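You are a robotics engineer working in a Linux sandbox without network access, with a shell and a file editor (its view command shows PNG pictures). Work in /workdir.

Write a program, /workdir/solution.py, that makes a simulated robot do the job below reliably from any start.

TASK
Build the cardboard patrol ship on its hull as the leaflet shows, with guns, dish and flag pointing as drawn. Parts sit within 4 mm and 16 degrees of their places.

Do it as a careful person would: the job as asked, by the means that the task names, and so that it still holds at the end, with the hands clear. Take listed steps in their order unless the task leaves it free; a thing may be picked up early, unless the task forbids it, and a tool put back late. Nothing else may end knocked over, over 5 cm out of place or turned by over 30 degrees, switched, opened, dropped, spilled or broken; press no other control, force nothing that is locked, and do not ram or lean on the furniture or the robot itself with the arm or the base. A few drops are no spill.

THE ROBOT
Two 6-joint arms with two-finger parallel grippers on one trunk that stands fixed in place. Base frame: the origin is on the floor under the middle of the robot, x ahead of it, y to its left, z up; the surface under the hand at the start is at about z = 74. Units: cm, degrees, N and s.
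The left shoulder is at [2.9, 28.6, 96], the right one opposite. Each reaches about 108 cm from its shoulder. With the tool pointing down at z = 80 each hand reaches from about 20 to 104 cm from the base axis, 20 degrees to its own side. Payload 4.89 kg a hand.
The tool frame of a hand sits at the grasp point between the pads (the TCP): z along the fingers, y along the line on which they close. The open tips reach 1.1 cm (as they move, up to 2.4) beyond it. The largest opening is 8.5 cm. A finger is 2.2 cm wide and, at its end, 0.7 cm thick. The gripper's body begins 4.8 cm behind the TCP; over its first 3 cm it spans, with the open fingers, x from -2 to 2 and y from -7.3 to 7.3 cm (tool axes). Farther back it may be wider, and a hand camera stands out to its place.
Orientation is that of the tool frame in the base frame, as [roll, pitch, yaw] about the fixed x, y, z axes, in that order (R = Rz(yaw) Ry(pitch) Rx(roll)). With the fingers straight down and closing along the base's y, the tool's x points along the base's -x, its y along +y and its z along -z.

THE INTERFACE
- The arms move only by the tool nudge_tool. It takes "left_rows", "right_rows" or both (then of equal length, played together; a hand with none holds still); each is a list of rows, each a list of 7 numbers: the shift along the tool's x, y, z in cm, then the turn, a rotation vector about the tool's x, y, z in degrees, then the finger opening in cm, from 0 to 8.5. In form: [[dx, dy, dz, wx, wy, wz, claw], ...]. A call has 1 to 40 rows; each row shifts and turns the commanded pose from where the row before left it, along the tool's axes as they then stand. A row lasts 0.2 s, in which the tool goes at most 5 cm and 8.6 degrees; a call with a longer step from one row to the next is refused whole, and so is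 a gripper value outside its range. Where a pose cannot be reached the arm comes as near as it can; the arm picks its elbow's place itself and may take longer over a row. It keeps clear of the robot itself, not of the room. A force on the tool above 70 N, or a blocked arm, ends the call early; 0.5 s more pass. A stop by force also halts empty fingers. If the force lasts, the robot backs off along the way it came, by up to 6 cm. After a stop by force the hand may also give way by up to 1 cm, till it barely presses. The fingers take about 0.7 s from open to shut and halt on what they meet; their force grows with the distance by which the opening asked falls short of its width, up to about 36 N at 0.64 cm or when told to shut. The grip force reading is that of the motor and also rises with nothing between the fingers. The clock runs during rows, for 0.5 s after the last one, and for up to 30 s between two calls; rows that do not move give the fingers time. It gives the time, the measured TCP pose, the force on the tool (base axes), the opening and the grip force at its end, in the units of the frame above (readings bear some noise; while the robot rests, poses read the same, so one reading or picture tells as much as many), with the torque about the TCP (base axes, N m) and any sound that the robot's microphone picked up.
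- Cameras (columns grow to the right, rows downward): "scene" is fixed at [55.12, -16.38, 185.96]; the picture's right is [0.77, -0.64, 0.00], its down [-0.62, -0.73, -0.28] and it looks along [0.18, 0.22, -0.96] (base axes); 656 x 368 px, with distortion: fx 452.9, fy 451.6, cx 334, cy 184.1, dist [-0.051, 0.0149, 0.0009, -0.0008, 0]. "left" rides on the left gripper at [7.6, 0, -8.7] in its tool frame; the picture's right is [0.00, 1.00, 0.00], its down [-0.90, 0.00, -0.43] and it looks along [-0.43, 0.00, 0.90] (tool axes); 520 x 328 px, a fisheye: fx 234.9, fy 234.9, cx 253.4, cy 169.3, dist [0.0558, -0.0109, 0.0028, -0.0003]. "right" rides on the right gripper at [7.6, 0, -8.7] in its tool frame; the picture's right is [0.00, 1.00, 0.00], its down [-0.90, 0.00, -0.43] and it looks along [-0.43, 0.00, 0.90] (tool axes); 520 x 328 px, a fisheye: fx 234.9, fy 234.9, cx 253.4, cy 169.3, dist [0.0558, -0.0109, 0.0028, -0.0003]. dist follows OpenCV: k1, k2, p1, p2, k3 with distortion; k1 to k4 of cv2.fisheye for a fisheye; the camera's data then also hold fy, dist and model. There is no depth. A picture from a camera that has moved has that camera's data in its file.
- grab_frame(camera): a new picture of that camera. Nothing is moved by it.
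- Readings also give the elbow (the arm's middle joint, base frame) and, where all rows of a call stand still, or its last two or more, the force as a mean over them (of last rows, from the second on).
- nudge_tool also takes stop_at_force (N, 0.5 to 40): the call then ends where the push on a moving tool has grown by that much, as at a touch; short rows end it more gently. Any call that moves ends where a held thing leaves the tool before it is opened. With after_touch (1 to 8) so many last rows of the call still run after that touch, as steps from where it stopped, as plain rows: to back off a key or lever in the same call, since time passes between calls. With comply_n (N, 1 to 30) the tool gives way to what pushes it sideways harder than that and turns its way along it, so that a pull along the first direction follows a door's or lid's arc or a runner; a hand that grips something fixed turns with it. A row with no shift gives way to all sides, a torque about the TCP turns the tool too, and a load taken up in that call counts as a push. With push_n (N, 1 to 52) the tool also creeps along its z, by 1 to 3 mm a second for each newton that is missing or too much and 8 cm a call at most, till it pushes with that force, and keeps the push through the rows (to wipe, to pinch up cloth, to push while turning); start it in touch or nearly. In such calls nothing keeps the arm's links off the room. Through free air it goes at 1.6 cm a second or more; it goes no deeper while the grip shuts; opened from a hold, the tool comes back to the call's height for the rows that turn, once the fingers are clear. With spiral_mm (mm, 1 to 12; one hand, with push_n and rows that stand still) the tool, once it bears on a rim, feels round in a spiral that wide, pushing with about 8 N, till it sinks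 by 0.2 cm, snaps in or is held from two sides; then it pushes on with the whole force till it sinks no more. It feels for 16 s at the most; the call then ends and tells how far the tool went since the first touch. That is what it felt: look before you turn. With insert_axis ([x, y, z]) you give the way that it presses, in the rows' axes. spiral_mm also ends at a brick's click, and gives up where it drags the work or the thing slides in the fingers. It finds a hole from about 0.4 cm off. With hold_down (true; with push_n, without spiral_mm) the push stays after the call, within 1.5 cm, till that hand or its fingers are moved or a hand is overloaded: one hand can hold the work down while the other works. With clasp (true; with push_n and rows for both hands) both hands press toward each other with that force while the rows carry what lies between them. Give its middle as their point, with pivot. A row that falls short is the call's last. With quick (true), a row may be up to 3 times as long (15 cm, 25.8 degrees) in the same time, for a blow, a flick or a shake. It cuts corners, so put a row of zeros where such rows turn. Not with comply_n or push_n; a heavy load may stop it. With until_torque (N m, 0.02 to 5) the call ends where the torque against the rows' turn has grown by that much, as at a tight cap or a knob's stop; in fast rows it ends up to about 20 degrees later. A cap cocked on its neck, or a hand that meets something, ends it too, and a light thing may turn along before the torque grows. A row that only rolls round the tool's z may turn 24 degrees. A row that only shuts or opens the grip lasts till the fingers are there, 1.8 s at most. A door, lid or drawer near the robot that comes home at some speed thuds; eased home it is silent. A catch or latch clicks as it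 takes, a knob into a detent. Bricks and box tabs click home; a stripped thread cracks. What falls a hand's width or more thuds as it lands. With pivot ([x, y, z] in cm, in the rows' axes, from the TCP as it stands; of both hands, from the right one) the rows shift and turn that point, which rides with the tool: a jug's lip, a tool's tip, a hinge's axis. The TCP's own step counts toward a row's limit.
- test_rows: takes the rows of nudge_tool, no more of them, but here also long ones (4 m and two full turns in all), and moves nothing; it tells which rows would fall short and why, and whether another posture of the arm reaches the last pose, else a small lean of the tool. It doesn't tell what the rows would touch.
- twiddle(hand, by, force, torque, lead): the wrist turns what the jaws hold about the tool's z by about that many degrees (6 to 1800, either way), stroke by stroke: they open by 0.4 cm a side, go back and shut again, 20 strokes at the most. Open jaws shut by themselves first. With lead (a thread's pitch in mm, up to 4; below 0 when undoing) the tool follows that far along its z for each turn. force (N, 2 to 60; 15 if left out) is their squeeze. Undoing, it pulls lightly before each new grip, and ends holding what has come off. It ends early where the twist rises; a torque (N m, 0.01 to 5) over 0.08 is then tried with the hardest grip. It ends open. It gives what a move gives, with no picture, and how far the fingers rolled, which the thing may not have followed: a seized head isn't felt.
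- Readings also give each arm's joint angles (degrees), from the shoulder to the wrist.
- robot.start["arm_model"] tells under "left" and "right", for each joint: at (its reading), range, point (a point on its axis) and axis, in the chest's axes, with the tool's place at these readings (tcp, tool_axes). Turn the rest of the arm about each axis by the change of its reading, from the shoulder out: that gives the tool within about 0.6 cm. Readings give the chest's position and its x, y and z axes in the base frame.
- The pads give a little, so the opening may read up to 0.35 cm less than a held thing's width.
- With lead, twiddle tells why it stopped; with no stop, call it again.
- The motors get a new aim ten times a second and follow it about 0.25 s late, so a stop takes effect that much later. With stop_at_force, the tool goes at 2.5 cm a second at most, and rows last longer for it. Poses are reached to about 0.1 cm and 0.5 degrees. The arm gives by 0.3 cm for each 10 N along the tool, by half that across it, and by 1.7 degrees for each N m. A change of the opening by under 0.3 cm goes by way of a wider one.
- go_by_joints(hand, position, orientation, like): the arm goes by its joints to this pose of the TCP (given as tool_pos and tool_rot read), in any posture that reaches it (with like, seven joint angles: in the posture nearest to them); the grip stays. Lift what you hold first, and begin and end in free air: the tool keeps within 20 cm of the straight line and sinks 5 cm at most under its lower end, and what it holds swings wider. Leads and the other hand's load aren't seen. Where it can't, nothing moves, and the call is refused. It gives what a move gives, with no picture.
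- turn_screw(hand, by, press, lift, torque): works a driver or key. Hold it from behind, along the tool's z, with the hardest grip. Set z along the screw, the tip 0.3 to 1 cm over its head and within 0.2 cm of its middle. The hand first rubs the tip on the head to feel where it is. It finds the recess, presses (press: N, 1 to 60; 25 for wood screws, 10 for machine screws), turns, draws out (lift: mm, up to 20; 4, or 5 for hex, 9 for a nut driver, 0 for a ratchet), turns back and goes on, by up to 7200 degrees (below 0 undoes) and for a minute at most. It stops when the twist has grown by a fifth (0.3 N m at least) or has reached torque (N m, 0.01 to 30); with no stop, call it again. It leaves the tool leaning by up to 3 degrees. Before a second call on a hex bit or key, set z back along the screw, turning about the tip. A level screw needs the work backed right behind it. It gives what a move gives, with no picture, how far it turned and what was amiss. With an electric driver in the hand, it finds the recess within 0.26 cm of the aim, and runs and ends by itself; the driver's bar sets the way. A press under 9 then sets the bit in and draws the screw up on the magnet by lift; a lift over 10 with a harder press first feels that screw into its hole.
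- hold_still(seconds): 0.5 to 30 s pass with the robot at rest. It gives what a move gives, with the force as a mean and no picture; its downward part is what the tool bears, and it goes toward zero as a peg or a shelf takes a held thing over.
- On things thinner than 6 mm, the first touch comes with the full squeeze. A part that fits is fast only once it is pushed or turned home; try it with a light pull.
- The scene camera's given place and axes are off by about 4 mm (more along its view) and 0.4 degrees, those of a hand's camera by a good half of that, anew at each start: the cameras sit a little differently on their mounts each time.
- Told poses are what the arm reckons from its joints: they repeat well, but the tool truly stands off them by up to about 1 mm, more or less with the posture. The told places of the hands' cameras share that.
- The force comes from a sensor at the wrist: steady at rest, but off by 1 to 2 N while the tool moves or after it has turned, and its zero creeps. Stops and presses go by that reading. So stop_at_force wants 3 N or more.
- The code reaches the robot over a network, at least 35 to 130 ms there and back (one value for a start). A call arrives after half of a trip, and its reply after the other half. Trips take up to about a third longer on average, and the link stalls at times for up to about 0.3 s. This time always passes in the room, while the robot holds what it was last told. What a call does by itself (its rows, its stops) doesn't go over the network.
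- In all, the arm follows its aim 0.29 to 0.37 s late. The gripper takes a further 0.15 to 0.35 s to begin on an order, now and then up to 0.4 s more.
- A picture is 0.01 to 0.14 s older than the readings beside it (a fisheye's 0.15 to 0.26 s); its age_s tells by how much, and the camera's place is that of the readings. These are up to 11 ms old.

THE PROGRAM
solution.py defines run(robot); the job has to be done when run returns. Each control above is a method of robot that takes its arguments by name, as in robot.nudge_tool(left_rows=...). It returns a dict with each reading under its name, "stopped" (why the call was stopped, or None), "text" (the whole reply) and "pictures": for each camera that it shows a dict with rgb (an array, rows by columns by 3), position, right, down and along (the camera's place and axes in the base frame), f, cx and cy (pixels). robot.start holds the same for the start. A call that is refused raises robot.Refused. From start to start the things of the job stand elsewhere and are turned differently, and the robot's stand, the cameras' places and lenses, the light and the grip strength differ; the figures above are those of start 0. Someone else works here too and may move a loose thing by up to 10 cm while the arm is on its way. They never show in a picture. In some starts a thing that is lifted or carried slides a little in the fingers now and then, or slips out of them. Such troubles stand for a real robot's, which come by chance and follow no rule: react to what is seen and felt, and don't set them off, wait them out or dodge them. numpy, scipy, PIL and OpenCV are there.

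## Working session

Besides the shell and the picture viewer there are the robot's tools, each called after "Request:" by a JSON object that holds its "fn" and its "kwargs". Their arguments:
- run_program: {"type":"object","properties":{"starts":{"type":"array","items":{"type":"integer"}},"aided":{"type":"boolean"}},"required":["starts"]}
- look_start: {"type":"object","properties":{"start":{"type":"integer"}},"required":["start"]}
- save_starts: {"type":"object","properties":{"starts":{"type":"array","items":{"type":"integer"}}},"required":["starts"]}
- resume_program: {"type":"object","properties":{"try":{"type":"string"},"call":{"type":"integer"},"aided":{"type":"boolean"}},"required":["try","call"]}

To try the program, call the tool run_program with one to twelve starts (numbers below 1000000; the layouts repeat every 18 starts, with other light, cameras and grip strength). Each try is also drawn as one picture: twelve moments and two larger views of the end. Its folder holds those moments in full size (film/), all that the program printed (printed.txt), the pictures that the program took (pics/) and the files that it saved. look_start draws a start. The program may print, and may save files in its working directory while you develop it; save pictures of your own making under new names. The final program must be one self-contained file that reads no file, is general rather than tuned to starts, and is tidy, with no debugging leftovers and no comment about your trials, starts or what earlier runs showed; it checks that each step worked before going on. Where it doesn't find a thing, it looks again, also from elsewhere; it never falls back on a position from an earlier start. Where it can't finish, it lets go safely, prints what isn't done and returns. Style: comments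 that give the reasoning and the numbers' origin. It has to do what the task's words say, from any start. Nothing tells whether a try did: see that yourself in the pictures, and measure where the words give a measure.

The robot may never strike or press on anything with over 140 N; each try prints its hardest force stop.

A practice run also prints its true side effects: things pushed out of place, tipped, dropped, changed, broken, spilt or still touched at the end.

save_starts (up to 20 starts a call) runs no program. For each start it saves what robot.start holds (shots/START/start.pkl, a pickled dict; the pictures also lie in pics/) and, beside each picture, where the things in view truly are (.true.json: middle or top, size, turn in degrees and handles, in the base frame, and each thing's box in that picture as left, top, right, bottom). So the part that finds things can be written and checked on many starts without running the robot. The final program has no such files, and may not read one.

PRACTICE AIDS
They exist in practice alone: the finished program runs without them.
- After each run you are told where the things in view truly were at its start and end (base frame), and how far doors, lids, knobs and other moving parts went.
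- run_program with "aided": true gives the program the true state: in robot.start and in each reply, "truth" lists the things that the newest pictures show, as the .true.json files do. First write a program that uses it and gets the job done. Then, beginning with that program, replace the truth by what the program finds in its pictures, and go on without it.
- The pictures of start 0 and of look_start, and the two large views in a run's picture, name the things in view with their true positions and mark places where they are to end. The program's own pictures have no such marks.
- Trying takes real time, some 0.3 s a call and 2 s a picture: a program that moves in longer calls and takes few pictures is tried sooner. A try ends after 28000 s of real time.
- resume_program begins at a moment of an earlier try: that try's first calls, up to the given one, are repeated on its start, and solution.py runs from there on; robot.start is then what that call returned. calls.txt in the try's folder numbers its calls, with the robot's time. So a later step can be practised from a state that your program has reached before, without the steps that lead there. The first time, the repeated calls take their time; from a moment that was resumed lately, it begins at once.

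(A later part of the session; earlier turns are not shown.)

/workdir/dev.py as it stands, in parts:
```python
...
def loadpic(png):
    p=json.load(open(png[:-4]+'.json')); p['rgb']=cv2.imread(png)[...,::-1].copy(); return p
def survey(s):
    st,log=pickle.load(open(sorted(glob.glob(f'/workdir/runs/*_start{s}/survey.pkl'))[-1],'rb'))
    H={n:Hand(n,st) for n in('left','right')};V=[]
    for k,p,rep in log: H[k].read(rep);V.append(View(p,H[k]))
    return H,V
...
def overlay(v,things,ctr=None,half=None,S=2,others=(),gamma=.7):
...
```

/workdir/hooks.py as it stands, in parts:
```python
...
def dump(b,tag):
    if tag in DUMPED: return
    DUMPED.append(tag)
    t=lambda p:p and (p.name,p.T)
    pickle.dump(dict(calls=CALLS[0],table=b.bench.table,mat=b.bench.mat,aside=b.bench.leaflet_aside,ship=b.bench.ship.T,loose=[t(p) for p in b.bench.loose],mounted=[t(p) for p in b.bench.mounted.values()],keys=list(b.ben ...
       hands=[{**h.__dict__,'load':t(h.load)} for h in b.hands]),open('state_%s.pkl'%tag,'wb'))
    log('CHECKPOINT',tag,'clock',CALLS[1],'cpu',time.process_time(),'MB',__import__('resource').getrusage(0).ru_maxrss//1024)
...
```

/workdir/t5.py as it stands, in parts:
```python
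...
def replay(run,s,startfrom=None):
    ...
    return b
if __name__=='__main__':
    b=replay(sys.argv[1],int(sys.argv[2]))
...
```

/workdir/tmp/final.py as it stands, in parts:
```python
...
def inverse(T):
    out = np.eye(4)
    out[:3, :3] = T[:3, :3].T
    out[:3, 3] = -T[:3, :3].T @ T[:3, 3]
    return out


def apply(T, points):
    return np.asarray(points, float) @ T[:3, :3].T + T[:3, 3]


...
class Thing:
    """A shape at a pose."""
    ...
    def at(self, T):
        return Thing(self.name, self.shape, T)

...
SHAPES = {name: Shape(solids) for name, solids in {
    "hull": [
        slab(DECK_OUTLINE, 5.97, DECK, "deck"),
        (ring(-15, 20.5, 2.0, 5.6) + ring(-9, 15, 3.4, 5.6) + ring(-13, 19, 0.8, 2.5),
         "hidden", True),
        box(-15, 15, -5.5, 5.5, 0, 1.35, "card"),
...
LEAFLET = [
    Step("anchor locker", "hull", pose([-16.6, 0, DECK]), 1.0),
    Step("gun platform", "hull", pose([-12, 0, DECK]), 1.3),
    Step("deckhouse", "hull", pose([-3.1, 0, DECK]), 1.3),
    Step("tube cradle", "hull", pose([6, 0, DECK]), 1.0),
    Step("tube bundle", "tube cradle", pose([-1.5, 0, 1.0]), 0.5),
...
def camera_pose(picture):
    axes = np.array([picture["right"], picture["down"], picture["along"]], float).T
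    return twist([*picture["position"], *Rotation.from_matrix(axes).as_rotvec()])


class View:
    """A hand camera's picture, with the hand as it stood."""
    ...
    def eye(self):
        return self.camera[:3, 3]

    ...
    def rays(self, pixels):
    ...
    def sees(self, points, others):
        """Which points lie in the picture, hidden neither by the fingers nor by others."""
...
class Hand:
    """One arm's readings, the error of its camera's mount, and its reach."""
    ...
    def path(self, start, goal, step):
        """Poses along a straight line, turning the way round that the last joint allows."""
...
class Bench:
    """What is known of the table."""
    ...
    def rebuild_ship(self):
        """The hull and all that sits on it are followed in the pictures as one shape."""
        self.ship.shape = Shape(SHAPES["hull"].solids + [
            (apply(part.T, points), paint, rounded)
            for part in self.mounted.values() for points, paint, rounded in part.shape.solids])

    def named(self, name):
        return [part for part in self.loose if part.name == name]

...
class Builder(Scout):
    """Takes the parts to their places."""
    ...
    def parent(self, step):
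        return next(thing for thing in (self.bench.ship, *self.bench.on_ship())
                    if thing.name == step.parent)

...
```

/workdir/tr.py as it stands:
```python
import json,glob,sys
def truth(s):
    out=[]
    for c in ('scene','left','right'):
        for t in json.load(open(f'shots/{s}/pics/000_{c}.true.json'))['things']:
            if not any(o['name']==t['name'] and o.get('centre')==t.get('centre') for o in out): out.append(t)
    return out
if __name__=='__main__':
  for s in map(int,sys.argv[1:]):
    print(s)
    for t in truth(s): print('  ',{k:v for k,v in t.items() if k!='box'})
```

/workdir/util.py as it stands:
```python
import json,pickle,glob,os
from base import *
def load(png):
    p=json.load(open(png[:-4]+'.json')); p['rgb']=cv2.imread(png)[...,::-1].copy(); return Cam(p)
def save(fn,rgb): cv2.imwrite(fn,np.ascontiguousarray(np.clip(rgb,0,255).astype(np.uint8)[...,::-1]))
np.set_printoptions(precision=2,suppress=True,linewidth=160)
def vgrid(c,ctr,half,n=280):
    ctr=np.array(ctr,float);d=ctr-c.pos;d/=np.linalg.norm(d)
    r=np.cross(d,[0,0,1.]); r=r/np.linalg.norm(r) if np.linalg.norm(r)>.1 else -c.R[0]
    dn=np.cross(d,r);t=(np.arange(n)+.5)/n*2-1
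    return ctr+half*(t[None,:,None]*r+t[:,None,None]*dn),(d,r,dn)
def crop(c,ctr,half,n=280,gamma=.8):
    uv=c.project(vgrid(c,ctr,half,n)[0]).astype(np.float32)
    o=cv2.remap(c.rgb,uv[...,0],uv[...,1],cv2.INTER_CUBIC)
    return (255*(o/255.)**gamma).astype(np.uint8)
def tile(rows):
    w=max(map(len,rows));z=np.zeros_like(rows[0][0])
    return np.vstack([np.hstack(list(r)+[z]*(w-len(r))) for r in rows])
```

Request:
{"fn": "run_program", "kwargs": {"starts": [90,91,92,93,94,95,96,97,98,99,100,101], "aided": false}}

```text
start 90: the program ran to its end; ended at 1045 s after 532 calls; force stops 0; side effects: none; picture: runs/029_start90/film.png
truly, at the start (base frame, cm): model hull middle [73.7, 0.0, 77.6], turned -89.0 degrees; deckhouse middle [85.7, 23.0, 75.8], turned -90.0 degrees; bridge middle [96.3, 30.1, 75.9], turned 7.0 degrees; mast tower middle [61.0, -1.2, 77.1], turned -6.0 degrees; mast platform middle [53.8, 6.8, 75.0], turned 6.0 degrees; mast middle [94.5, 11.2, 76.1], turned -115.0 degrees; radar dish middle [82.7, -20.2, 75.6], turned 60.0 degrees; red flag middle [97.3, -34.5, 76.2], turned -55.0 degrees; radome middle [60.4, -19.9, 75.1], turned -141.0 degrees; gun platform middle [51.5, 15.3, 75.6], turned 167.0 degrees; main gun middle [65.3, 28.9, 74.9], turned -22.0 degrees; anchor locker middle [70.0, -24.9, 74.7], turned 49.0 degrees; tube cradle middle [93.9, 21.2, 74.7], turned 134.0 degrees; tube bundle middle [99.5, -30.1, 74.7], turned 97.0 degrees; tube bundle middle [86.7, 12.7, 74.7], turned 30.0 degrees; hangar middle [85.1, 3.7, 75.8], turned -61.0 degrees
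truly, at the end (base frame, cm): model hull middle [73.7, 0.0, 77.6], turned -89.0 degrees; deckhouse middle [73.6, 3.1, 81.8], turned -89.0 degrees; bridge middle [73.7, 1.1, 84.3], turned -89.0 degrees; mast tower middle [73.7, -0.5, 88.1], turned 1.0 degrees; mast platform middle [73.7, 0.4, 90.0], turned -89.0 degrees; mast middle [73.7, -0.5, 92.1], turned -179.0 degrees; radar dish middle [73.7, 1.9, 91.6], turned -89.0 degrees; red flag middle [73.8, -1.0, 95.4], turned -89.0 degrees; radome middle [73.7, 2.6, 86.1], turned -147.0 degrees; gun platform middle [73.4, 12.0, 81.6], turned 91.0 degrees; main gun middle [73.4, 14.1, 83.1], turned -89.0 degrees; anchor locker middle [73.3, 16.6, 80.7], turned 91.0 degrees; tube cradle middle [73.8, -6.0, 80.7], turned 91.0 degrees; tube bundle middle [73.8, -7.5, 81.7], turned 92.0 degrees; tube bundle middle [73.8, -4.6, 81.7], turned 91.0 degrees; hangar middle [73.9, -12.1, 81.8], turned -88.0 degrees
main gun: it is not where it was
All parts are mounted.

start 91: the program ran to its end; ended at 1004 s after 532 calls; force stops 0; side effects: none; picture: runs/029_start91/film.png
truly, at the start (base frame, cm): model hull middle [58.5, 8.0, 77.6], turned -90.0 degrees; deckhouse middle [70.1, 33.3, 75.8], turned -87.0 degrees; bridge middle [78.1, 14.4, 75.9], turned -62.0 degrees; mast tower middle [41.6, 17.7, 77.1], turned 135.0 degrees; mast platform middle [70.4, 3.3, 75.0], turned -42.0 degrees; mast middle [75.3, -11.9, 76.1], turned 85.0 degrees; radar dish middle [71.4, -15.9, 75.6], turned -30.0 degrees; red flag middle [80.2, -5.9, 76.2], turned 52.0 degrees; radome middle [49.6, -7.6, 75.1], turned -49.0 degrees; gun platform middle [76.2, 44.3, 75.6], turned -145.0 degrees; main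 gun middle [39.6, 32.3, 74.9], turned 121.0 degrees; anchor locker middle [63.1, -17.0, 74.7], turned -120.0 degrees; tube cradle middle [57.8, 40.1, 74.7], turned -10.0 degrees; tube bundle middle [68.7, 9.0, 74.7], turned -74.0 degrees; tube bundle middle [77.0, 35.6, 74.7], turned -163.0 degrees; hangar middle [79.3, 1.5, 75.8], turned -83.0 degrees
truly, at the end (base frame, cm): model hull middle [58.5, 8.0, 77.6], turned -90.0 degrees; deckhouse middle [58.5, 11.1, 81.8], turned -90.0 degrees; bridge middle [58.6, 9.1, 84.3], turned -90.0 degrees; mast tower middle [58.6, 7.5, 88.1], turned 89.0 degrees; mast platform middle [58.6, 8.4, 90.0], turned -91.0 degrees; mast middle [58.6, 7.5, 92.1], turned 90.0 degrees; radar dish middle [58.6, 9.9, 91.6], turned -91.0 degrees; red flag middle [58.6, 7.0, 95.4], turned -90.0 degrees; radome middle [58.6, 10.7, 86.1], turned -13.0 degrees; gun platform middle [58.5, 20.0, 81.6], turned -90.0 degrees; main gun middle [58.5, 22.2, 83.1], turned -90.0 degrees; anchor locker middle [58.5, 24.6, 80.7], turned -90.0 degrees; tube cradle middle [58.5, 2.0, 80.7], turned -90.0 degrees; tube bundle middle [58.5, 3.5, 81.7], turned -90.0 degrees; tube bundle middle [58.6, 0.5, 81.7], turned 90.0 degrees; hangar middle [58.6, -4.0, 81.8], turned -90.0 degrees
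anchor locker: it is not where it was
All parts are mounted.

start 92: the program ran to its end; ended at 1127 s after 561 calls; force stops 0; side effects: none; picture: runs/029_start92/film.png
truly, at the start (base frame, cm): model hull middle [63.4, 13.6, 77.6], turned -1.0 degrees; deckhouse middle [60.6, 31.7, 75.8], turned 91.0 degrees; bridge middle [59.1, 1.9, 75.9], turned 4.0 degrees; mast tower middle [73.1, -11.7, 77.1], turned 2.0 degrees; mast platform middle [76.1, 1.6, 75.0], turned 70.0 degrees; mast middle [82.1, -23.5, 76.1], turned 129.0 degrees; radar dish middle [67.7, -12.3, 75.6], turned -46.0 degrees; red flag middle [55.1, -22.7, 76.2], turned 101.0 degrees; radome middle [65.7, -31.0, 75.1], turned 97.0 degrees; gun platform middle [74.2, 24.7, 75.6], turned -160.0 degrees; main gun middle [87.0, 25.3, 74.9], turned 54.0 degrees; anchor locker middle [57.4, -34.6, 74.7], turned 122.0 degrees; tube cradle middle [90.3, 14.7, 74.7], turned -72.0 degrees; tube bundle middle [66.8, 0.1, 74.7], turned -89.0 degrees; tube bundle middle [82.1, -12.7, 74.7], turned 24.0 degrees; hangar middle [91.0, 0.6, 75.8], turned -85.0 degrees
truly, at the end (base frame, cm): model hull middle [63.4, 13.6, 77.6], turned -1.0 degrees; deckhouse middle [60.3, 13.6, 81.8], turned -1.0 degrees; bridge middle [62.2, 13.6, 84.3], turned -2.0 degrees; mast tower middle [63.9, 13.5, 88.1], turned -1.0 degrees; mast platform middle [63.0, 13.5, 90.0], turned -1.0 degrees; mast middle [63.9, 13.5, 92.1], turned 178.0 degrees; radar dish middle [61.4, 13.6, 91.6], turned -1.0 degrees; red flag middle [64.4, 13.5, 95.4], turned -1.0 degrees; radome middle [60.8, 13.6, 86.1], turned 86.0 degrees; gun platform middle [51.4, 13.8, 81.6], turned 179.0 degrees; main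 gun middle [49.3, 13.8, 83.1], turned -1.0 degrees; anchor locker middle [46.8, 13.9, 80.7], turned 180.0 degrees; tube cradle middle [69.4, 13.5, 80.7], turned -1.0 degrees; tube bundle middle [67.9, 13.5, 81.7], turned -1.0 degrees; tube bundle middle [70.9, 13.4, 81.7], turned -1.0 degrees; hangar middle [75.4, 13.4, 81.8], turned -1.0 degrees
gun platform: it is not where it was
All parts are mounted.

start 93: the program ran to its end; ended at 939 s after 511 calls; force stops 0; side effects: none; picture: runs/029_start93/film.png
truly, at the start (base frame, cm): model hull middle [61.8, 0.9, 77.6], turned -91.0 degrees; deckhouse middle [77.8, 28.9, 75.8], turned -156.0 degrees; bridge middle [83.0, 4.7, 75.9], turned 5.0 degrees; mast tower middle [79.9, 19.3, 77.1], turned 53.0 degrees; mast platform middle [47.9, -23.9, 75.0], turned 91.0 degrees; mast middle [94.2, -27.5, 76.1], turned 140.0 degrees; radar dish middle [81.3, -20.8, 75.6], turned 142.0 degrees; red flag middle [80.4, -25.1, 76.2], turned -76.0 degrees; radome middle [71.4, -20.7, 75.1], turned -80.0 degrees; gun platform middle [51.4, 9.0, 75.6], turned 145.0 degrees; main gun middle [44.3, 23.8, 74.9], turned 82.0 degrees; anchor locker middle [50.6, -35.1, 74.7], turned 61.0 degrees; tube cradle middle [79.7, 12.8, 74.7], turned -90.0 degrees; tube bundle middle [73.5, 0.9, 74.7], turned 27.0 degrees; tube bundle middle [73.4, -7.9, 74.7], turned -154.0 degrees; hangar middle [73.0, 8.2, 75.8], turned 1.0 degrees
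truly, at the end (base frame, cm): model hull middle [61.8, 0.9, 77.6], turned -91.0 degrees; deckhouse middle [61.9, 4.0, 81.8], turned -91.0 degrees; bridge middle [61.9, 2.0, 84.3], turned -91.0 degrees; mast tower middle [61.9, 0.3, 88.1], turned -1.0 degrees; mast platform middle [61.9, 1.2, 90.0], turned -91.0 degrees; mast middle [61.9, 0.3, 92.1], turned 179.0 degrees; radar dish middle [61.9, 2.8, 91.6], turned -90.0 degrees; red flag middle [61.8, -0.2, 95.4], turned -91.0 degrees; radome middle [61.9, 3.5, 86.1], turned -89.0 degrees; gun platform middle [62.0, 12.9, 81.6], turned 89.0 degrees; main gun middle [62.1, 15.0, 83.1], turned -92.0 degrees; anchor locker middle [62.1, 17.5, 80.7], turned 88.0 degrees; tube cradle middle [61.7, -5.1, 80.7], turned -91.0 degrees; tube bundle middle [61.6, -6.5, 81.7], turned 89.0 degrees; tube bundle middle [61.7, -3.6, 81.7], turned -91.0 degrees; hangar middle [61.6, -11.1, 81.8], turned -91.0 degrees
All parts are mounted.

start 94: the program ran to its end; ended at 1917 s after 811 calls; force stops 0; side effects: none; picture: runs/029_start94/film.png
truly, at the start (base frame, cm): model hull middle [63.5, 8.0, 77.6], turned -90.0 degrees; deckhouse middle [76.0, 36.2, 75.8], turned -92.0 degrees; bridge middle [73.8, 24.7, 75.9], turned -68.0 degrees; mast tower middle [48.5, 10.2, 77.1], turned -101.0 degrees; mast platform middle [93.0, -19.4, 75.0], turned 118.0 degrees; mast middle [73.3, 14.0, 76.1], turned 26.0 degrees; radar dish middle [86.2, 6.4, 75.6], turned 178.0 degrees; red flag middle [75.9, -7.8, 76.2], turned -130.0 degrees; radome middle [76.1, -25.3, 75.1], turned -105.0 degrees; gun platform middle [45.2, 35.0, 75.6], turned 67.0 degrees; main gun middle [50.7, 17.6, 74.9], turned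 76.0 degrees; anchor locker middle [58.0, -19.3, 74.7], turned 148.0 degrees; tube cradle middle [81.7, 22.0, 74.7], turned -93.0 degrees; tube bundle middle [83.0, 14.6, 74.7], turned -117.0 degrees; tube bundle middle [44.0, 19.7, 74.7], turned 133.0 degrees; hangar middle [75.6, -0.9, 75.8], turned 35.0 degrees
truly, at the end (base frame, cm): model hull middle [63.5, 8.0, 77.6], turned -90.0 degrees; deckhouse middle [63.5, 11.2, 81.8], turned -90.0 degrees; bridge middle [63.4, 9.1, 84.3], turned -91.0 degrees; mast tower middle [48.5, 10.2, 77.1], turned -101.0 degrees; mast platform middle [93.0, -19.4, 75.0], turned 118.0 degrees; mast middle [73.3, 14.0, 76.1], turned 26.0 degrees; radar dish middle [86.2, 6.4, 75.6], turned 178.0 degrees; red flag middle [75.9, -7.8, 76.2], turned -130.0 degrees; gun platform middle [63.5, 20.0, 81.6], turned 90.0 degrees; main gun middle [50.7, 17.6, 74.9], turned 76.0 degrees; anchor locker middle [63.5, 24.6, 80.7], turned -180.0 degrees; tube cradle middle [63.5, 2.0, 80.7], turned -90.0 degrees; tube bundle middle [63.5, 3.5, 81.7], turned -90.0 degrees; tube bundle middle [63.5, 0.5, 81.7], turned 90.0 degrees; hangar middle [63.5, -4.0, 81.8], turned -90.0 degrees; helideck middle [63.5, -9.7, 80.6], turned -90.0 degrees
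radome: it has slipped out of the fingers
Setback: the radome could not be found
Setback: the radome could not be found
Setback: the radome could not be found
Setback: the radome could not be found
Not mounted: radome, main gun, mast tower, mast platform, radar dish, mast, red flag

start 95: the program ran to its end; ended at 898 s after 505 calls; force stops 0; side effects: none; picture: runs/029_start95/film.png
truly, at the start (base frame, cm): model hull middle [63.5, 3.0, 77.6], turned -90.0 degrees; deckhouse middle [57.5, 32.8, 75.8], turned -100.0 degrees; bridge middle [75.6, 12.5, 75.9], turned -125.0 degrees; mast tower middle [44.2, 10.6, 77.1], turned -98.0 degrees; mast platform middle [92.2, -25.9, 75.0], turned -169.0 degrees; mast middle [54.1, 6.0, 76.1], turned -61.0 degrees; radar dish middle [43.8, -23.7, 75.6], turned 160.0 degrees; red flag middle [67.1, -26.1, 76.2], turned 136.0 degrees; radome middle [63.2, -21.7, 75.1], turned 10.0 degrees; gun platform middle [69.0, 31.9, 75.6], turned 138.0 degrees; main gun middle [48.5, 19.8, 74.9], turned -18.0 degrees; anchor locker middle [72.6, -23.8, 74.7], turned -137.0 degrees; tube cradle middle [84.1, 22.9, 74.7], turned -171.0 degrees; tube bundle middle [83.3, 5.7, 74.7], turned -169.0 degrees; tube bundle middle [49.7, 3.1, 74.7], turned -175.0 degrees; hangar middle [77.3, 36.2, 75.8], turned 73.0 degrees
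truly, at the end (base frame, cm): model hull middle [63.5, 3.0, 77.6], turned -90.0 degrees; deckhouse middle [63.5, 6.2, 81.8], turned -90.0 degrees; bridge middle [63.4, 4.1, 84.3], turned -90.0 degrees; mast tower middle [63.5, 2.4, 88.1], turned -91.0 degrees; mast platform middle [63.5, 3.3, 90.0], turned -91.0 degrees; mast middle [63.5, 2.5, 92.1], turned -1.0 degrees; radar dish middle [63.6, 4.9, 91.6], turned -92.0 degrees; red flag middle [63.5, 2.0, 95.4], turned -91.0 degrees; radome middle [63.4, 5.6, 86.1], turned 35.0 degrees; gun platform middle [63.5, 15.0, 81.6], turned 91.0 degrees; main gun middle [63.5, 17.2, 83.1], turned -89.0 degrees; anchor locker middle [63.5, 19.6, 80.7], turned -90.0 degrees; tube cradle middle [63.5, -3.0, 80.7], turned 90.0 degrees; tube bundle middle [63.5, -4.5, 81.7], turned -90.0 degrees; tube bundle middle [63.6, -1.5, 81.7], turned -90.0 degrees; hangar middle [63.5, -9.0, 81.8], turned -90.0 degrees
All parts are mounted.

start 96: the program ran to its end; ended at 1010 s after 527 calls; force stops 0; side effects: none; picture: runs/029_start96/film.png
truly, at the start (base frame, cm): model hull middle [62.4, 17.4, 77.6], turned -89.0 degrees; deckhouse middle [74.0, 38.6, 75.8], turned -94.0 degrees; bridge middle [78.1, 22.6, 75.9], turned 117.0 degrees; mast tower middle [61.7, 44.1, 77.1], turned -119.0 degrees; mast platform middle [71.9, 4.7, 75.0], turned 74.0 degrees; mast middle [82.8, -5.1, 76.1], turned 9.0 degrees; radar dish middle [84.9, -10.9, 75.6], turned -116.0 degrees; red flag middle [72.6, -17.6, 76.2], turned -25.0 degrees; radome middle [52.7, 8.4, 75.1], turned 65.0 degrees; gun platform middle [52.6, 37.4, 75.6], turned -141.0 degrees; main gun middle [48.9, 44.9, 74.9], turned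 -150.0 degrees; anchor locker middle [79.3, 5.8, 74.7], turned -64.0 degrees; tube cradle middle [88.2, 43.8, 74.7], turned -31.0 degrees; tube bundle middle [82.6, 32.2, 74.7], turned 19.0 degrees; tube bundle middle [89.9, -17.2, 74.7], turned -83.0 degrees; hangar middle [78.5, 13.6, 75.8], turned -81.0 degrees
truly, at the end (base frame, cm): model hull middle [62.4, 17.4, 77.6], turned -89.0 degrees; deckhouse middle [62.3, 20.6, 81.8], turned -89.0 degrees; bridge middle [62.4, 18.6, 84.3], turned -89.0 degrees; mast tower middle [62.4, 16.9, 88.1], turned 180.0 degrees; mast platform middle [62.4, 17.8, 90.0], turned -90.0 degrees; mast middle [62.4, 16.9, 92.1], turned 0.0 degrees; radar dish middle [62.5, 19.4, 91.6], turned -90.0 degrees; red flag middle [62.5, 16.4, 95.4], turned -90.0 degrees; radome middle [62.3, 20.1, 86.1], turned 24.0 degrees; gun platform middle [62.3, 29.4, 81.6], turned -89.0 degrees; main gun middle [62.2, 31.6, 83.1], turned -89.0 degrees; anchor locker middle [62.2, 34.0, 80.7], turned 1.0 degrees; tube cradle middle [62.5, 11.4, 80.7], turned -89.0 degrees; tube bundle middle [62.4, 12.9, 81.7], turned 90.0 degrees; tube bundle middle [62.5, 9.9, 81.7], turned -90.0 degrees; hangar middle [62.5, 5.4, 81.8], turned -89.0 degrees
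hangar: it is not where it was
All parts are mounted.

start 97: the program ran to its end; ended at 1125 s after 553 calls; force stops 0; side effects: none; picture: runs/029_start97/film.png
truly, at the start (base frame, cm): model hull middle [72.9, -2.9, 77.6], turned -90.0 degrees; deckhouse middle [87.1, 13.6, 75.8], turned 167.0 degrees; bridge middle [56.7, 9.5, 75.9], turned 66.0 degrees; mast tower middle [81.8, 31.0, 77.1], turned 90.0 degrees; mast platform middle [83.4, -9.2, 75.0], turned -99.0 degrees; mast middle [63.8, -28.2, 76.1], turned 17.0 degrees; radar dish middle [61.3, -4.7, 75.6], turned -43.0 degrees; red flag middle [101.3, -34.3, 76.2], turned 151.0 degrees; radome middle [71.9, -31.6, 75.1], turned 89.0 degrees; gun platform middle [74.1, 25.8, 75.6], turned -53.0 degrees; main gun middle [58.6, 1.2, 74.9], turned -165.0 degrees; anchor locker middle [75.8, -35.8, 74.7], turned 56.0 degrees; tube cradle middle [85.5, 2.0, 74.7], turned 124.0 degrees; tube bundle middle [89.0, 29.4, 74.7], turned -112.0 degrees; tube bundle middle [82.4, -20.9, 74.7], turned 17.0 degrees; hangar middle [92.1, -7.7, 75.8], turned -92.0 degrees
truly, at the end (base frame, cm): model hull middle [72.9, -2.9, 77.6], turned -90.0 degrees; deckhouse middle [72.9, 0.2, 81.8], turned -90.0 degrees; bridge middle [72.9, -1.7, 84.3], turned -89.0 degrees; mast tower middle [73.0, -3.4, 88.1], turned 90.0 degrees; mast platform middle [73.0, -2.5, 90.0], turned -90.0 degrees; mast middle [73.0, -3.4, 92.1], turned 1.0 degrees; radar dish middle [73.0, -0.9, 91.6], turned -90.0 degrees; red flag middle [73.0, -3.9, 95.4], turned -91.0 degrees; radome middle [73.0, -0.3, 86.1], turned 145.0 degrees; gun platform middle [72.9, 9.1, 81.6], turned -90.0 degrees; main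 gun middle [73.0, 11.3, 83.1], turned -91.0 degrees; anchor locker middle [73.0, 13.7, 80.7], turned 90.0 degrees; tube cradle middle [73.0, -8.9, 80.7], turned 90.0 degrees; tube bundle middle [72.9, -10.3, 81.7], turned -90.0 degrees; tube bundle middle [73.0, -7.4, 81.7], turned 90.0 degrees; hangar middle [73.0, -15.0, 81.8], turned -90.0 degrees
deckhouse: it is not where it was
All parts are mounted.

start 98: the program ran to its end; ended at 1514 s after 678 calls; force stops 0; side effects: none; picture: runs/029_start98/film.png
truly, at the start (base frame, cm): model hull middle [73.4, 11.0, 77.6], turned -90.0 degrees; deckhouse middle [89.1, 43.4, 75.8], turned 58.0 degrees; bridge middle [88.7, 19.2, 75.9], turned -76.0 degrees; mast tower middle [93.7, 8.9, 77.1], turned 131.0 degrees; mast platform middle [87.8, 8.4, 75.0], turned 103.0 degrees; mast middle [96.1, -0.4, 76.1], turned -152.0 degrees; radar dish middle [82.3, -7.9, 75.6], turned 24.0 degrees; red flag middle [59.1, 18.6, 76.2], turned 33.0 degrees; radome middle [62.4, -8.3, 75.1], turned 154.0 degrees; gun platform middle [61.5, 31.9, 75.6], turned 150.0 degrees; main gun middle [72.5, 48.2, 74.9], turned -29.0 degrees; anchor locker middle [56.9, -10.2, 74.7], turned -27.0 degrees; tube cradle middle [84.3, 30.0, 74.7], turned 179.0 degrees; tube bundle middle [95.6, 18.6, 74.7], turned 26.0 degrees; tube bundle middle [77.7, 38.6, 74.7], turned -17.0 degrees; hangar middle [73.4, -15.6, 75.8], turned 24.0 degrees
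truly, at the end (base frame, cm): model hull middle [73.4, 11.0, 77.6], turned -90.0 degrees; deckhouse middle [73.4, 14.1, 81.8], turned -90.0 degrees; bridge middle [73.4, 12.1, 84.3], turned -90.0 degrees; mast tower middle [73.4, 10.4, 88.1], turned 89.0 degrees; mast platform middle [73.4, 11.3, 90.0], turned -91.0 degrees; mast middle [73.4, 10.4, 92.1], turned 89.0 degrees; radar dish middle [73.4, 12.9, 91.6], turned -91.0 degrees; red flag middle [73.4, 9.9, 95.4], turned -90.0 degrees; radome middle [73.4, 13.5, 86.1], turned 152.0 degrees; gun platform middle [73.3, 23.0, 81.6], turned 90.0 degrees; main gun middle [73.3, 25.2, 83.1], turned -90.0 degrees; anchor locker middle [73.3, 27.5, 80.7], turned 0.0 degrees; tube cradle middle [73.4, 4.9, 80.7], turned 90.0 degrees; tube bundle middle [73.3, 6.4, 81.7], turned 91.0 degrees; tube bundle middle [73.4, 3.4, 81.7], turned -90.0 degrees; hangar middle [73.4, -1.1, 81.8], turned -90.0 degrees
hangar: it has slipped out of the fingers
hangar: it has slipped out of the fingers
main gun: it has slipped out of the fingers
mast: it has slipped out of the fingers
All parts are mounted.

start 99: the program ran to its end; ended at 1447 s after 705 calls; force stops 0; side effects: none; picture: runs/029_start99/film.png
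truly, at the start (base frame, cm): model hull middle [73.5, 3.0, 77.6], turned -90.0 degrees; deckhouse middle [86.3, 25.0, 75.8], turned -1.0 degrees; bridge middle [80.3, 38.1, 75.9], turned -160.0 degrees; mast tower middle [63.7, -5.7, 77.1], turned 28.0 degrees; mast platform middle [83.1, 3.3, 75.0], turned 102.0 degrees; mast middle [96.0, -29.3, 76.1], turned 43.0 degrees; radar dish middle [55.6, -14.7, 75.6], turned -61.0 degrees; red flag middle [62.5, -19.7, 76.2], turned 67.0 degrees; radome middle [93.6, -2.7, 75.1], turned -19.0 degrees; gun platform middle [64.1, 37.1, 75.6], turned -43.0 degrees; main gun middle [61.5, 10.6, 74.9], turned -28.0 degrees; anchor locker middle [76.5, -24.2, 74.7], turned -171.0 degrees; tube cradle middle [90.1, 16.2, 74.7], turned 21.0 degrees; tube bundle middle [95.4, 34.3, 74.7], turned -19.0 degrees; tube bundle middle [90.8, 38.1, 74.7], turned 168.0 degrees; hangar middle [92.7, 6.9, 75.8], turned 87.0 degrees
truly, at the end (base frame, cm): model hull middle [73.5, 3.0, 77.6], turned -90.0 degrees; deckhouse middle [73.5, 6.2, 81.8], turned -90.0 degrees; bridge middle [73.5, 4.2, 84.3], turned -90.0 degrees; mast tower middle [73.5, 2.4, 88.1], turned 90.0 degrees; mast platform middle [73.5, 3.3, 90.0], turned -90.0 degrees; mast middle [73.5, 2.5, 92.1], turned 90.0 degrees; radar dish middle [73.5, 4.9, 91.6], turned -91.0 degrees; red flag middle [73.5, 1.9, 95.4], turned -90.0 degrees; radome middle [73.5, 5.7, 86.1], turned 31.0 degrees; gun platform middle [73.5, 15.0, 81.6], turned -90.0 degrees; main gun middle [73.5, 17.2, 83.1], turned -90.0 degrees; anchor locker middle [73.5, 19.7, 80.7], turned -180.0 degrees; tube cradle middle [73.5, -2.9, 80.7], turned 90.0 degrees; tube bundle middle [73.5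, -1.4, 81.7], turned -90.0 degrees; tube bundle middle [73.5, -4.4, 81.7], turned 89.0 degrees; hangar middle [73.5, -9.0, 81.8], turned -90.0 degrees
small gun: it has slipped out of the fingers
radome: it has slipped out of the fingers
All parts are mounted.

start 100: the program ran to its end; ended at 1468 s after 644 calls; force stops 0; side effects: none; picture: runs/029_start100/film.png
truly, at the start (base frame, cm): model hull middle [72.6, 4.4, 77.6], turned -89.0 degrees; deckhouse middle [84.1, 33.8, 75.8], turned -80.0 degrees; bridge middle [85.9, 16.8, 75.9], turned -15.0 degrees; mast tower middle [61.3, 7.2, 77.1], turned 171.0 degrees; mast platform middle [84.0, 0.8, 75.0], turned -65.0 degrees; mast middle [61.2, -0.4, 76.1], turned -123.0 degrees; radar dish middle [82.8, -5.5, 75.6], turned 79.0 degrees; red flag middle [92.2, -12.6, 76.2], turned -76.0 degrees; radome middle [60.8, -8.6, 75.1], turned 28.0 degrees; gun platform middle [68.6, 32.9, 75.6], turned -85.0 degrees; main gun middle [52.7, 22.3, 74.9], turned -16.0 degrees; anchor locker middle [52.4, -11.6, 74.7], turned 43.0 degrees; tube cradle middle [94.4, 19.9, 74.7], turned -92.0 degrees; tube bundle middle [95.2, 30.4, 74.7], turned 149.0 degrees; tube bundle middle [92.0, 7.6, 74.7], turned -29.0 degrees; hangar middle [93.3, 0.5, 75.8], turned -66.0 degrees
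truly, at the end (base frame, cm): model hull middle [72.6, 4.4, 77.6], turned -89.0 degrees; deckhouse middle [72.6, 7.5, 81.8], turned -89.0 degrees; bridge middle [72.6, 5.5, 84.3], turned -89.0 degrees; mast tower middle [72.7, 3.8, 88.1], turned -90.0 degrees; mast platform middle [72.6, 4.7, 90.0], turned -90.0 degrees; mast middle [72.6, 3.8, 92.1], turned -180.0 degrees; radar dish middle [72.7, 6.3, 91.6], turned -90.0 degrees; red flag middle [72.6, 3.3, 95.4], turned -89.0 degrees; radome middle [72.6, 7.0, 86.1], turned 64.0 degrees; gun platform middle [72.4, 16.4, 81.6], turned -89.0 degrees; main gun middle [72.4, 18.6, 83.1], turned -89.0 degrees; anchor locker middle [72.4, 21.0, 80.7], turned 91.0 degrees; tube cradle middle [72.7, -1.7, 80.7], turned -89.0 degrees; tube bundle middle [72.8, -3.2, 81.7], turned 91.0 degrees; tube bundle middle [72.7, -0.1, 81.7], turned -90.0 degrees; hangar middle [72.7, -7.7, 81.8], turned -89.0 degrees
deckhouse: it has slipped out of the fingers
mast tower: it has slipped out of the fingers
mast platform: a move ended early: stopped in row 11 (left hand): the held thing left the tool; the commanded pose is now the measured one
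mast platform: it has slipped out of the fingers
All parts are mounted.

start 101: the program ran to its end; ended at 906 s after 504 calls; force stops 0; side effects: none; picture: runs/029_start101/film.png
truly, at the start (base frame, cm): model hull middle [73.5, -2.0, 77.6], turned -90.0 degrees; deckhouse middle [53.3, 30.0, 75.8], turned 63.0 degrees; bridge middle [80.3, 29.5, 75.9], turned 117.0 degrees; mast tower middle [93.8, 0.6, 77.1], turned 142.0 degrees; mast platform middle [84.7, 7.3, 75.0], turned 164.0 degrees; mast middle [84.9, -20.6, 76.1], turned 143.0 degrees; radar dish middle [63.6, 2.5, 75.6], turned 80.0 degrees; red flag middle [83.1, -28.4, 76.2], turned 82.0 degrees; radome middle [104.5, -32.4, 75.1], turned -131.0 degrees; gun platform middle [64.8, 30.3, 75.6], turned 89.0 degrees; main gun middle [58.9, -8.0, 74.9], turned 31.0 degrees; anchor locker middle [84.3, -13.9, 74.7], turned 76.0 degrees; tube cradle middle [95.4, 31.3, 74.7], turned -114.0 degrees; tube bundle middle [87.6, -0.5, 74.7], turned -84.0 degrees; tube bundle middle [96.0, -25.0, 74.7], turned -27.0 degrees; hangar middle [92.9, -7.2, 75.8], turned -86.0 degrees
truly, at the end (base frame, cm): model hull middle [73.5, -2.0, 77.6], turned -90.0 degrees; deckhouse middle [73.5, 1.2, 81.8], turned -90.0 degrees; bridge middle [73.6, -0.8, 84.3], turned -90.0 degrees; mast tower middle [73.5, -2.5, 88.1], turned 90.0 degrees; mast platform middle [73.5, -1.6, 90.0], turned -90.0 degrees; mast middle [73.5, -2.5, 92.1], turned 180.0 degrees; radar dish middle [73.5, 0.0, 91.6], turned -91.0 degrees; red flag middle [73.5, -2.9, 95.4], turned -90.0 degrees; radome middle [73.5, 0.7, 86.1], turned -116.0 degrees; gun platform middle [73.5, 10.1, 81.6], turned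 90.0 degrees; main gun middle [73.6, 12.3, 83.1], turned -90.0 degrees; anchor locker middle [73.5, 14.6, 80.7], turned 90.0 degrees; tube cradle middle [73.5, -7.9, 80.7], turned -90.0 degrees; tube bundle middle [73.5, -6.5, 81.7], turned -90.0 degrees; tube bundle middle [73.4, -9.4, 81.7], turned -90.0 degrees; hangar middle [73.6, -14.0, 81.8], turned -90.0 degrees
All parts are mounted.
```

```bash
cd /workdir; python - <<'E'
import glob,json
fs=sorted(glob.glob('/workdir/runs/029_start94/pics/*.json'),key=lambda f:int(f.split('/')[-1].split('_')[0]))
print(len(fs))
for f in fs[118:175]:
    j=json.load(open(f));print(f.split('/')[-1][:-5],j['position'],end='; ')
E
```

```text
370
354_right [61.75, -4.75, 99.93]; 356_right [61.71, 2.88, 95.94]; 366_right [61.84, 2.88, 96.79]; 368_right [75.91, -25.54, 92.75]; 370_right [79.65, -18.79, 88.45]; 372_right [80.39, -19.24, 85.31]; 376_right [77.98, -5.41, 101.61]; 378_right [66.82, -1.91, 101.62]; 381_right [58.24, -9.82, 101.66]; 383_right [60.97, -21.09, 98.67]; 385_right [72.08, -24.33, 95.64]; 387_right [80.4, -16.46, 95.68]; 389_right [95.61, -7.9, 101.05]; 392_right [90.25, -14.26, 99.15]; 394_right [82.14, -11.4, 94.68]; 396_right [79.55, -2.16, 90.13]; 398_right [85.04, 4.11, 96.28]; 400_right [93.15, 1.27, 96.6]; 404_left [95.78, 9.67, 100.92]; 406_left [90.21, 15.9, 99.2]; 408_left [80.98, 13.5, 93.24]; 410_left [78.56, 4.2, 88.7]; 412_left [85.38, -2.66, 96.14]; 414_left [93.37, 0.5, 97.95]; 418_right [80.55, -16.41, 103.99]; 420_right [72.03, -24.38, 103.95]; 422_right [61.01, -21.07, 103.96]; 424_right [58.35, -9.77, 103.97]; 426_right [66.71, -1.87, 103.95]; 428_right [77.78, -5.15, 103.96]; 432_left [95.32, 9.52, 100.88]; 434_left [89.71, 15.76, 97.66]; 436_left [80.49, 13.31, 91.7]; 438_left [78.03, 3.98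, 88.67]; 440_left [84.86, -2.77, 96.12]; 442_left [92.91, 0.3, 96.41]; 446_left [29.79, 18.2, 98.86]; 447_right [29.87, -30.04, 98.57]; 449_left [29.77, 34.16, 98.9]; 450_right [29.87, -14.07, 98.56]; 452_left [29.85, 50.03, 98.95]; 453_right [29.85, 1.94, 98.62]; 455_left [42.39, 46.06, 98.91]; 456_right [42.43, -2.06, 98.63]; 458_left [42.29, 30.12, 98.8]; 459_right [42.34, -18.08, 98.6]; 461_left [42.28, 14.0, 98.82]; 462_right [42.33, -34.05, 98.65]; 464_left [54.87, 18.08, 103.34]; 465_right [54.87, -30.03, 98.64]; 467_left [54.87, 34.08, 98.88]; 468_right [54.87, -14.02, 101.66]; 470_left [54.88, 50.06, 98.96]; 471_right [54.89, 1.97, 103.17]; 473_left [67.35, 46.05, 98.91]; 474_right [67.42, -2.01, 98.63]; 476_left [67.32, 30.05, 98.83]; 
```

View /workdir/runs/029_start94/film.png

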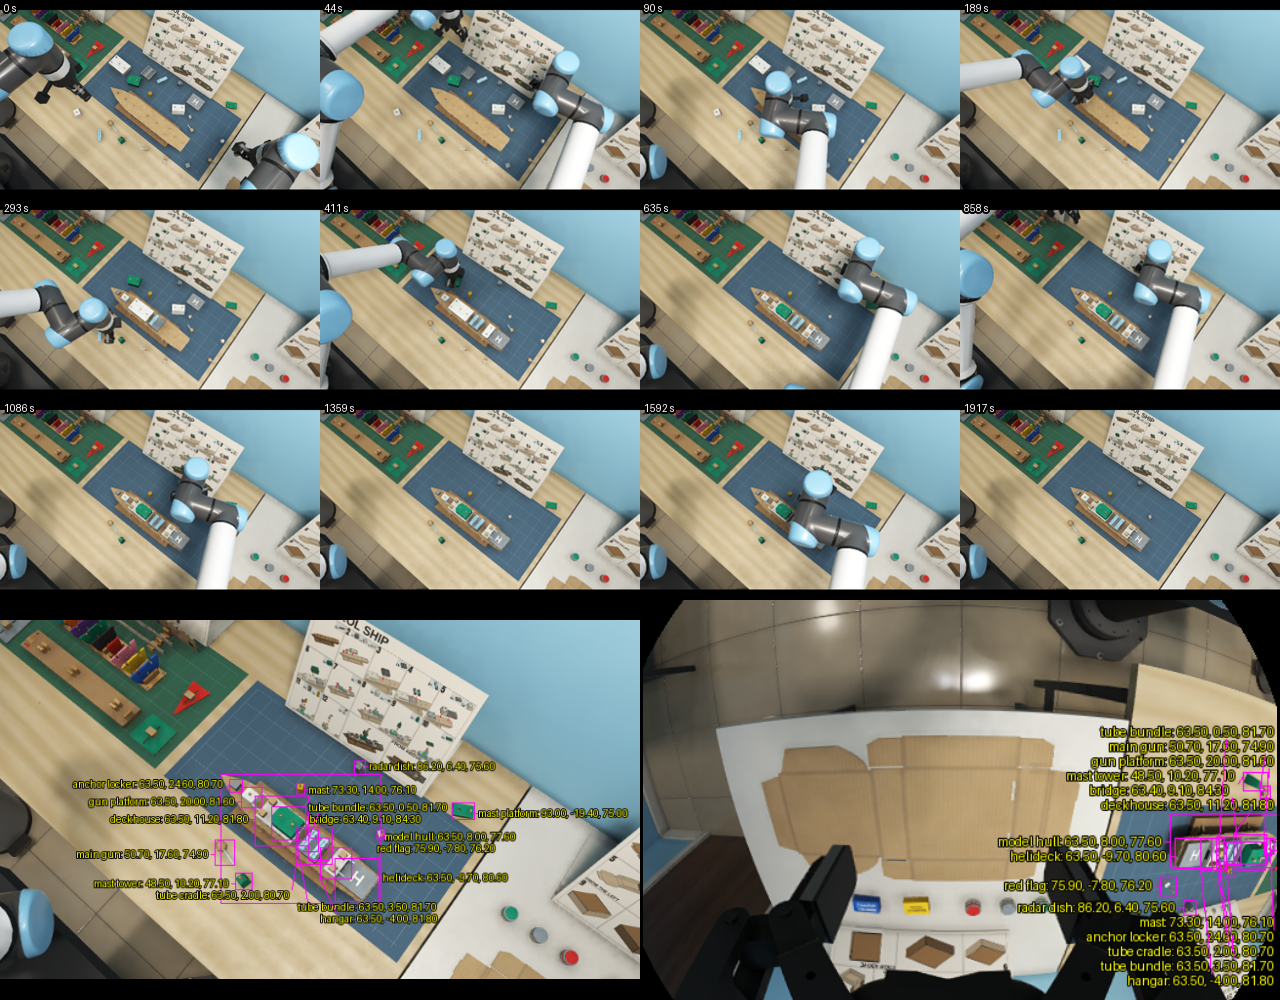

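```bash
cd /workdir && python - <<'E'
import cv2,numpy as np,glob
d='runs/029_start94/pics/'
fs=['372','376','378','381','385','387','389','394','398']
ims=[cv2.putText(cv2.imread(glob.glob(d+f+'_*.png')[0]),f,(3,18),0,.6,(0,0,255),2) for f in fs]
cv2.imwrite('tmp/c94.png',np.vstack([np.hstack(ims[i:i+3]) for i in (0,3,6)]))
E
sed -n 340,375p runs/029_start94/calls.txt | awk '{printf "%s:%s:%s ",$1,$2,substr($4,1,1)}'
```

```text
340:603.9:g 341:607.5:n 342:607.6:g 343:611.0:n 344:611.2:g 345:631.5:n 346:631.6:g 347:634.9:n 348:635.0:g 349:638.6:n 350:638.7:g 351:642.3:n 352:642.4:g 353:646.2:n 354:646.3:g 355:649.6:n 356:649.8:g 357:671.2:n 358:678.2:n 359:678.3:g 360:681.6:n 361:681.8:g 362:685.4:n 363:685.5:g 364:689.1:n 365:689.2:g 366:692.9:n 367:693.1:g 368:696.4:n 369:696.5:g 370:719.8:n 371:726.3:n 372:726.4:g 373:729.8:n 374:729.9:g 375:732.8:n 
```

View /workdir/tmp/c94.png

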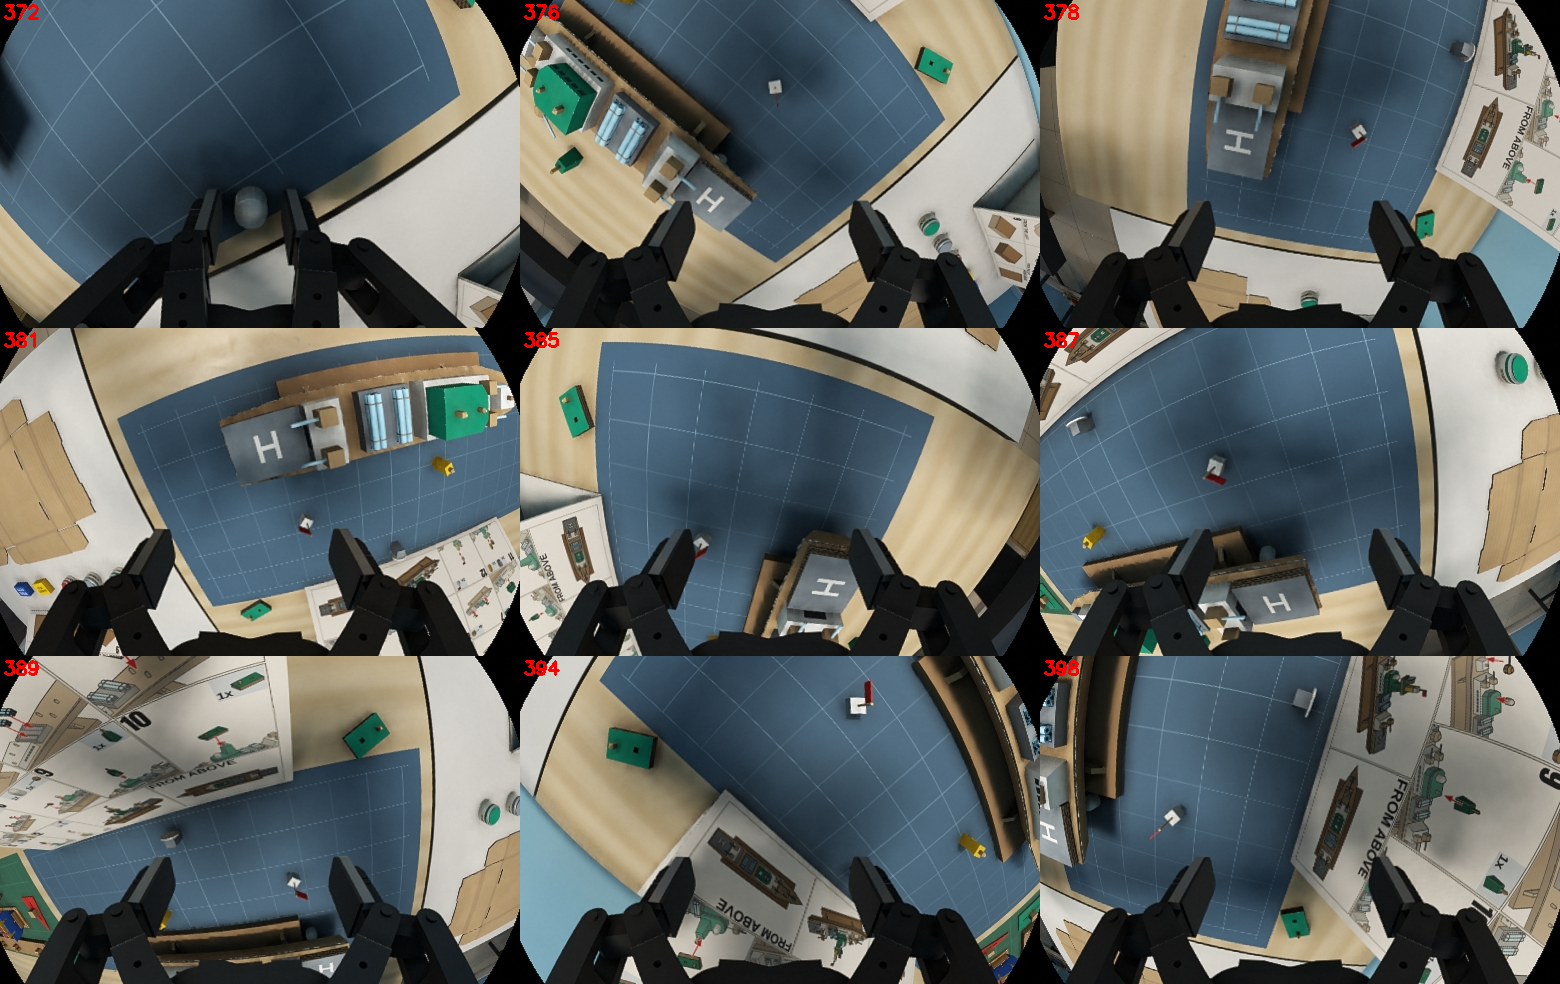

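```bash
cd /workdir && cat > t8.py <<'E'
import dev
from t5 import *
dev.log=lambda *a:None
def load94():
    import copy
    b=replay('029',94);b.survey();B=b.bench
    for k,step in enumerate(LEAFLET[:13]):
        seat=b.parent(step).T@step.seat;p=B.named(step.name)[0];B.loose.remove(p);B.mounted[k]=p.at(inverse(B.ship.T)@seat);B.rebuild_ship()
    B.loose.remove(B.named('radome')[0])
    t=lambda p:(p.name,p.T)
    pickle.dump(dict(mat=B.mat,aside=B.leaflet_aside,table=74.,calls=0,ship=B.ship.T,loose=[t(p) for p in B.loose],mounted=[t(p) for p in B.mounted.values()],hands=[h.__dict__ for h in b.hands]),open('tmp/s94.pkl','wb'))
def get94():
    d=pickle.load(open('tmp/s94.pkl','rb'));b=Builder.__new__(Builder);B=b.bench=Bench();t=lambda p:Thing(p[0],SHAPES[p[0]],p[1])
    B.mat=d['mat'];B.leaflet_aside=d['aside'];B.ship=t(('hull',d['ship']));B.loose=[t(p) for p in d['loose']];B.mounted=dict(enumerate(map(t,d['mounted'])));B.rebuild_ship()
    b.hands=[];b.last_seen={};b.refuted=[];b.unfound=Counter()
    for h in d['hands']:
        H=Hand.__new__(Hand);H.__dict__.update(h);b.hands.append(H)
    V={}
    for f in glob.glob('runs/029_start94/pics/*.png'):
        n=int(os.path.basename(f).split('_')[0])
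        if n>=376:
            h=b.hands['right' in f];p=loadpic(f);h.tool=h.aim=camera_pose(p)@inverse(h.mount);V[n]=View(p,h)
    return b,B,dict(sorted(V.items()))
if __name__=='__main__':
    load94();b,B,V=get94()
    A=np.zeros((3,3));c=np.zeros(3)
    for n,px in {376:(203,160),387:(227,225),389:(310,272),398:(53,146)}.items():
        r=V[n].rays(np.array(px,float));M=np.eye(3)-np.outer(r,r);A+=M;c+=M@V[n].eye
    p=np.linalg.solve(A,c);print(p,apply(inverse(B.ship.T),p))
    ok=[n for n,v in V.items() if v.sees(p[None],[B.ship])[0]]
    ok.sort(key=lambda n:math.dist(V[n].eye,p));print([(n,apply(inverse(B.ship.T),V[n].eye).round()) for n in ok[:24]])
    ims=[cv2.putText(overlay(V[n],[B.ship],p,32,4,gamma=.5),str(n),(3,18),0,.6,(255,0,0),2) for n in ok[:24]]
    cv2.imwrite('tmp/c94.png',np.vstack([np.hstack(ims[i:i+6]) for i in range(0,24,6)])[...,::-1])
E
echo
```

```text
(no output)
```

Request:
{"fn": "save_starts", "kwargs": {"starts": [94]}}

```text
shots/94: start.pkl, pics/000_scene.true.json, pics/000_right.true.json, pics/000_left.true.json
```

```bash
cd /workdir && python t8.py
```

```text
mat 1.1345714
[64.79 -8.79 74.44] [16.68  1.34  0.44]
[(546, array([ 8., 19., 15.])), (554, array([24., 15., 19.])), (776, array([ 7., 11., 21.])), (774, array([ 9., 20., 15.])), (782, array([25., 16., 19.])), (788, array([25., 15., 22.])), (560, array([25., 15., 22.])), (873, array([ 9., 15., 23.])), (387, array([24., 17., 22.])), (672, array([ 9., 14., 25.])), (797, array([ 6., 20., 22.])), (569, array([ 6., 20., 22.])), (786, array([17., 23., 22.])), (558, array([17., 23., 22.])), (376, array([14., 15., 28.])), (436, array([-6., 17., 18.])), (428, array([13., 14., 30.])), (398, array([ 4., 22., 23.])), (748, array([-1., 17., 24.])), (654, array([ 13., -23.,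  22.])), (856, array([ 13., -23.,  22.])), (408, array([-6., 18., 19.])), (418, array([24., 17., 30.])), (645, array([-5., 16., 23.]))][ WARN:0@30.432] global loadsave.cpp:1063 imwrite_ Unsupported depth image for selected encoder is fallbacked to CV_8U.
```

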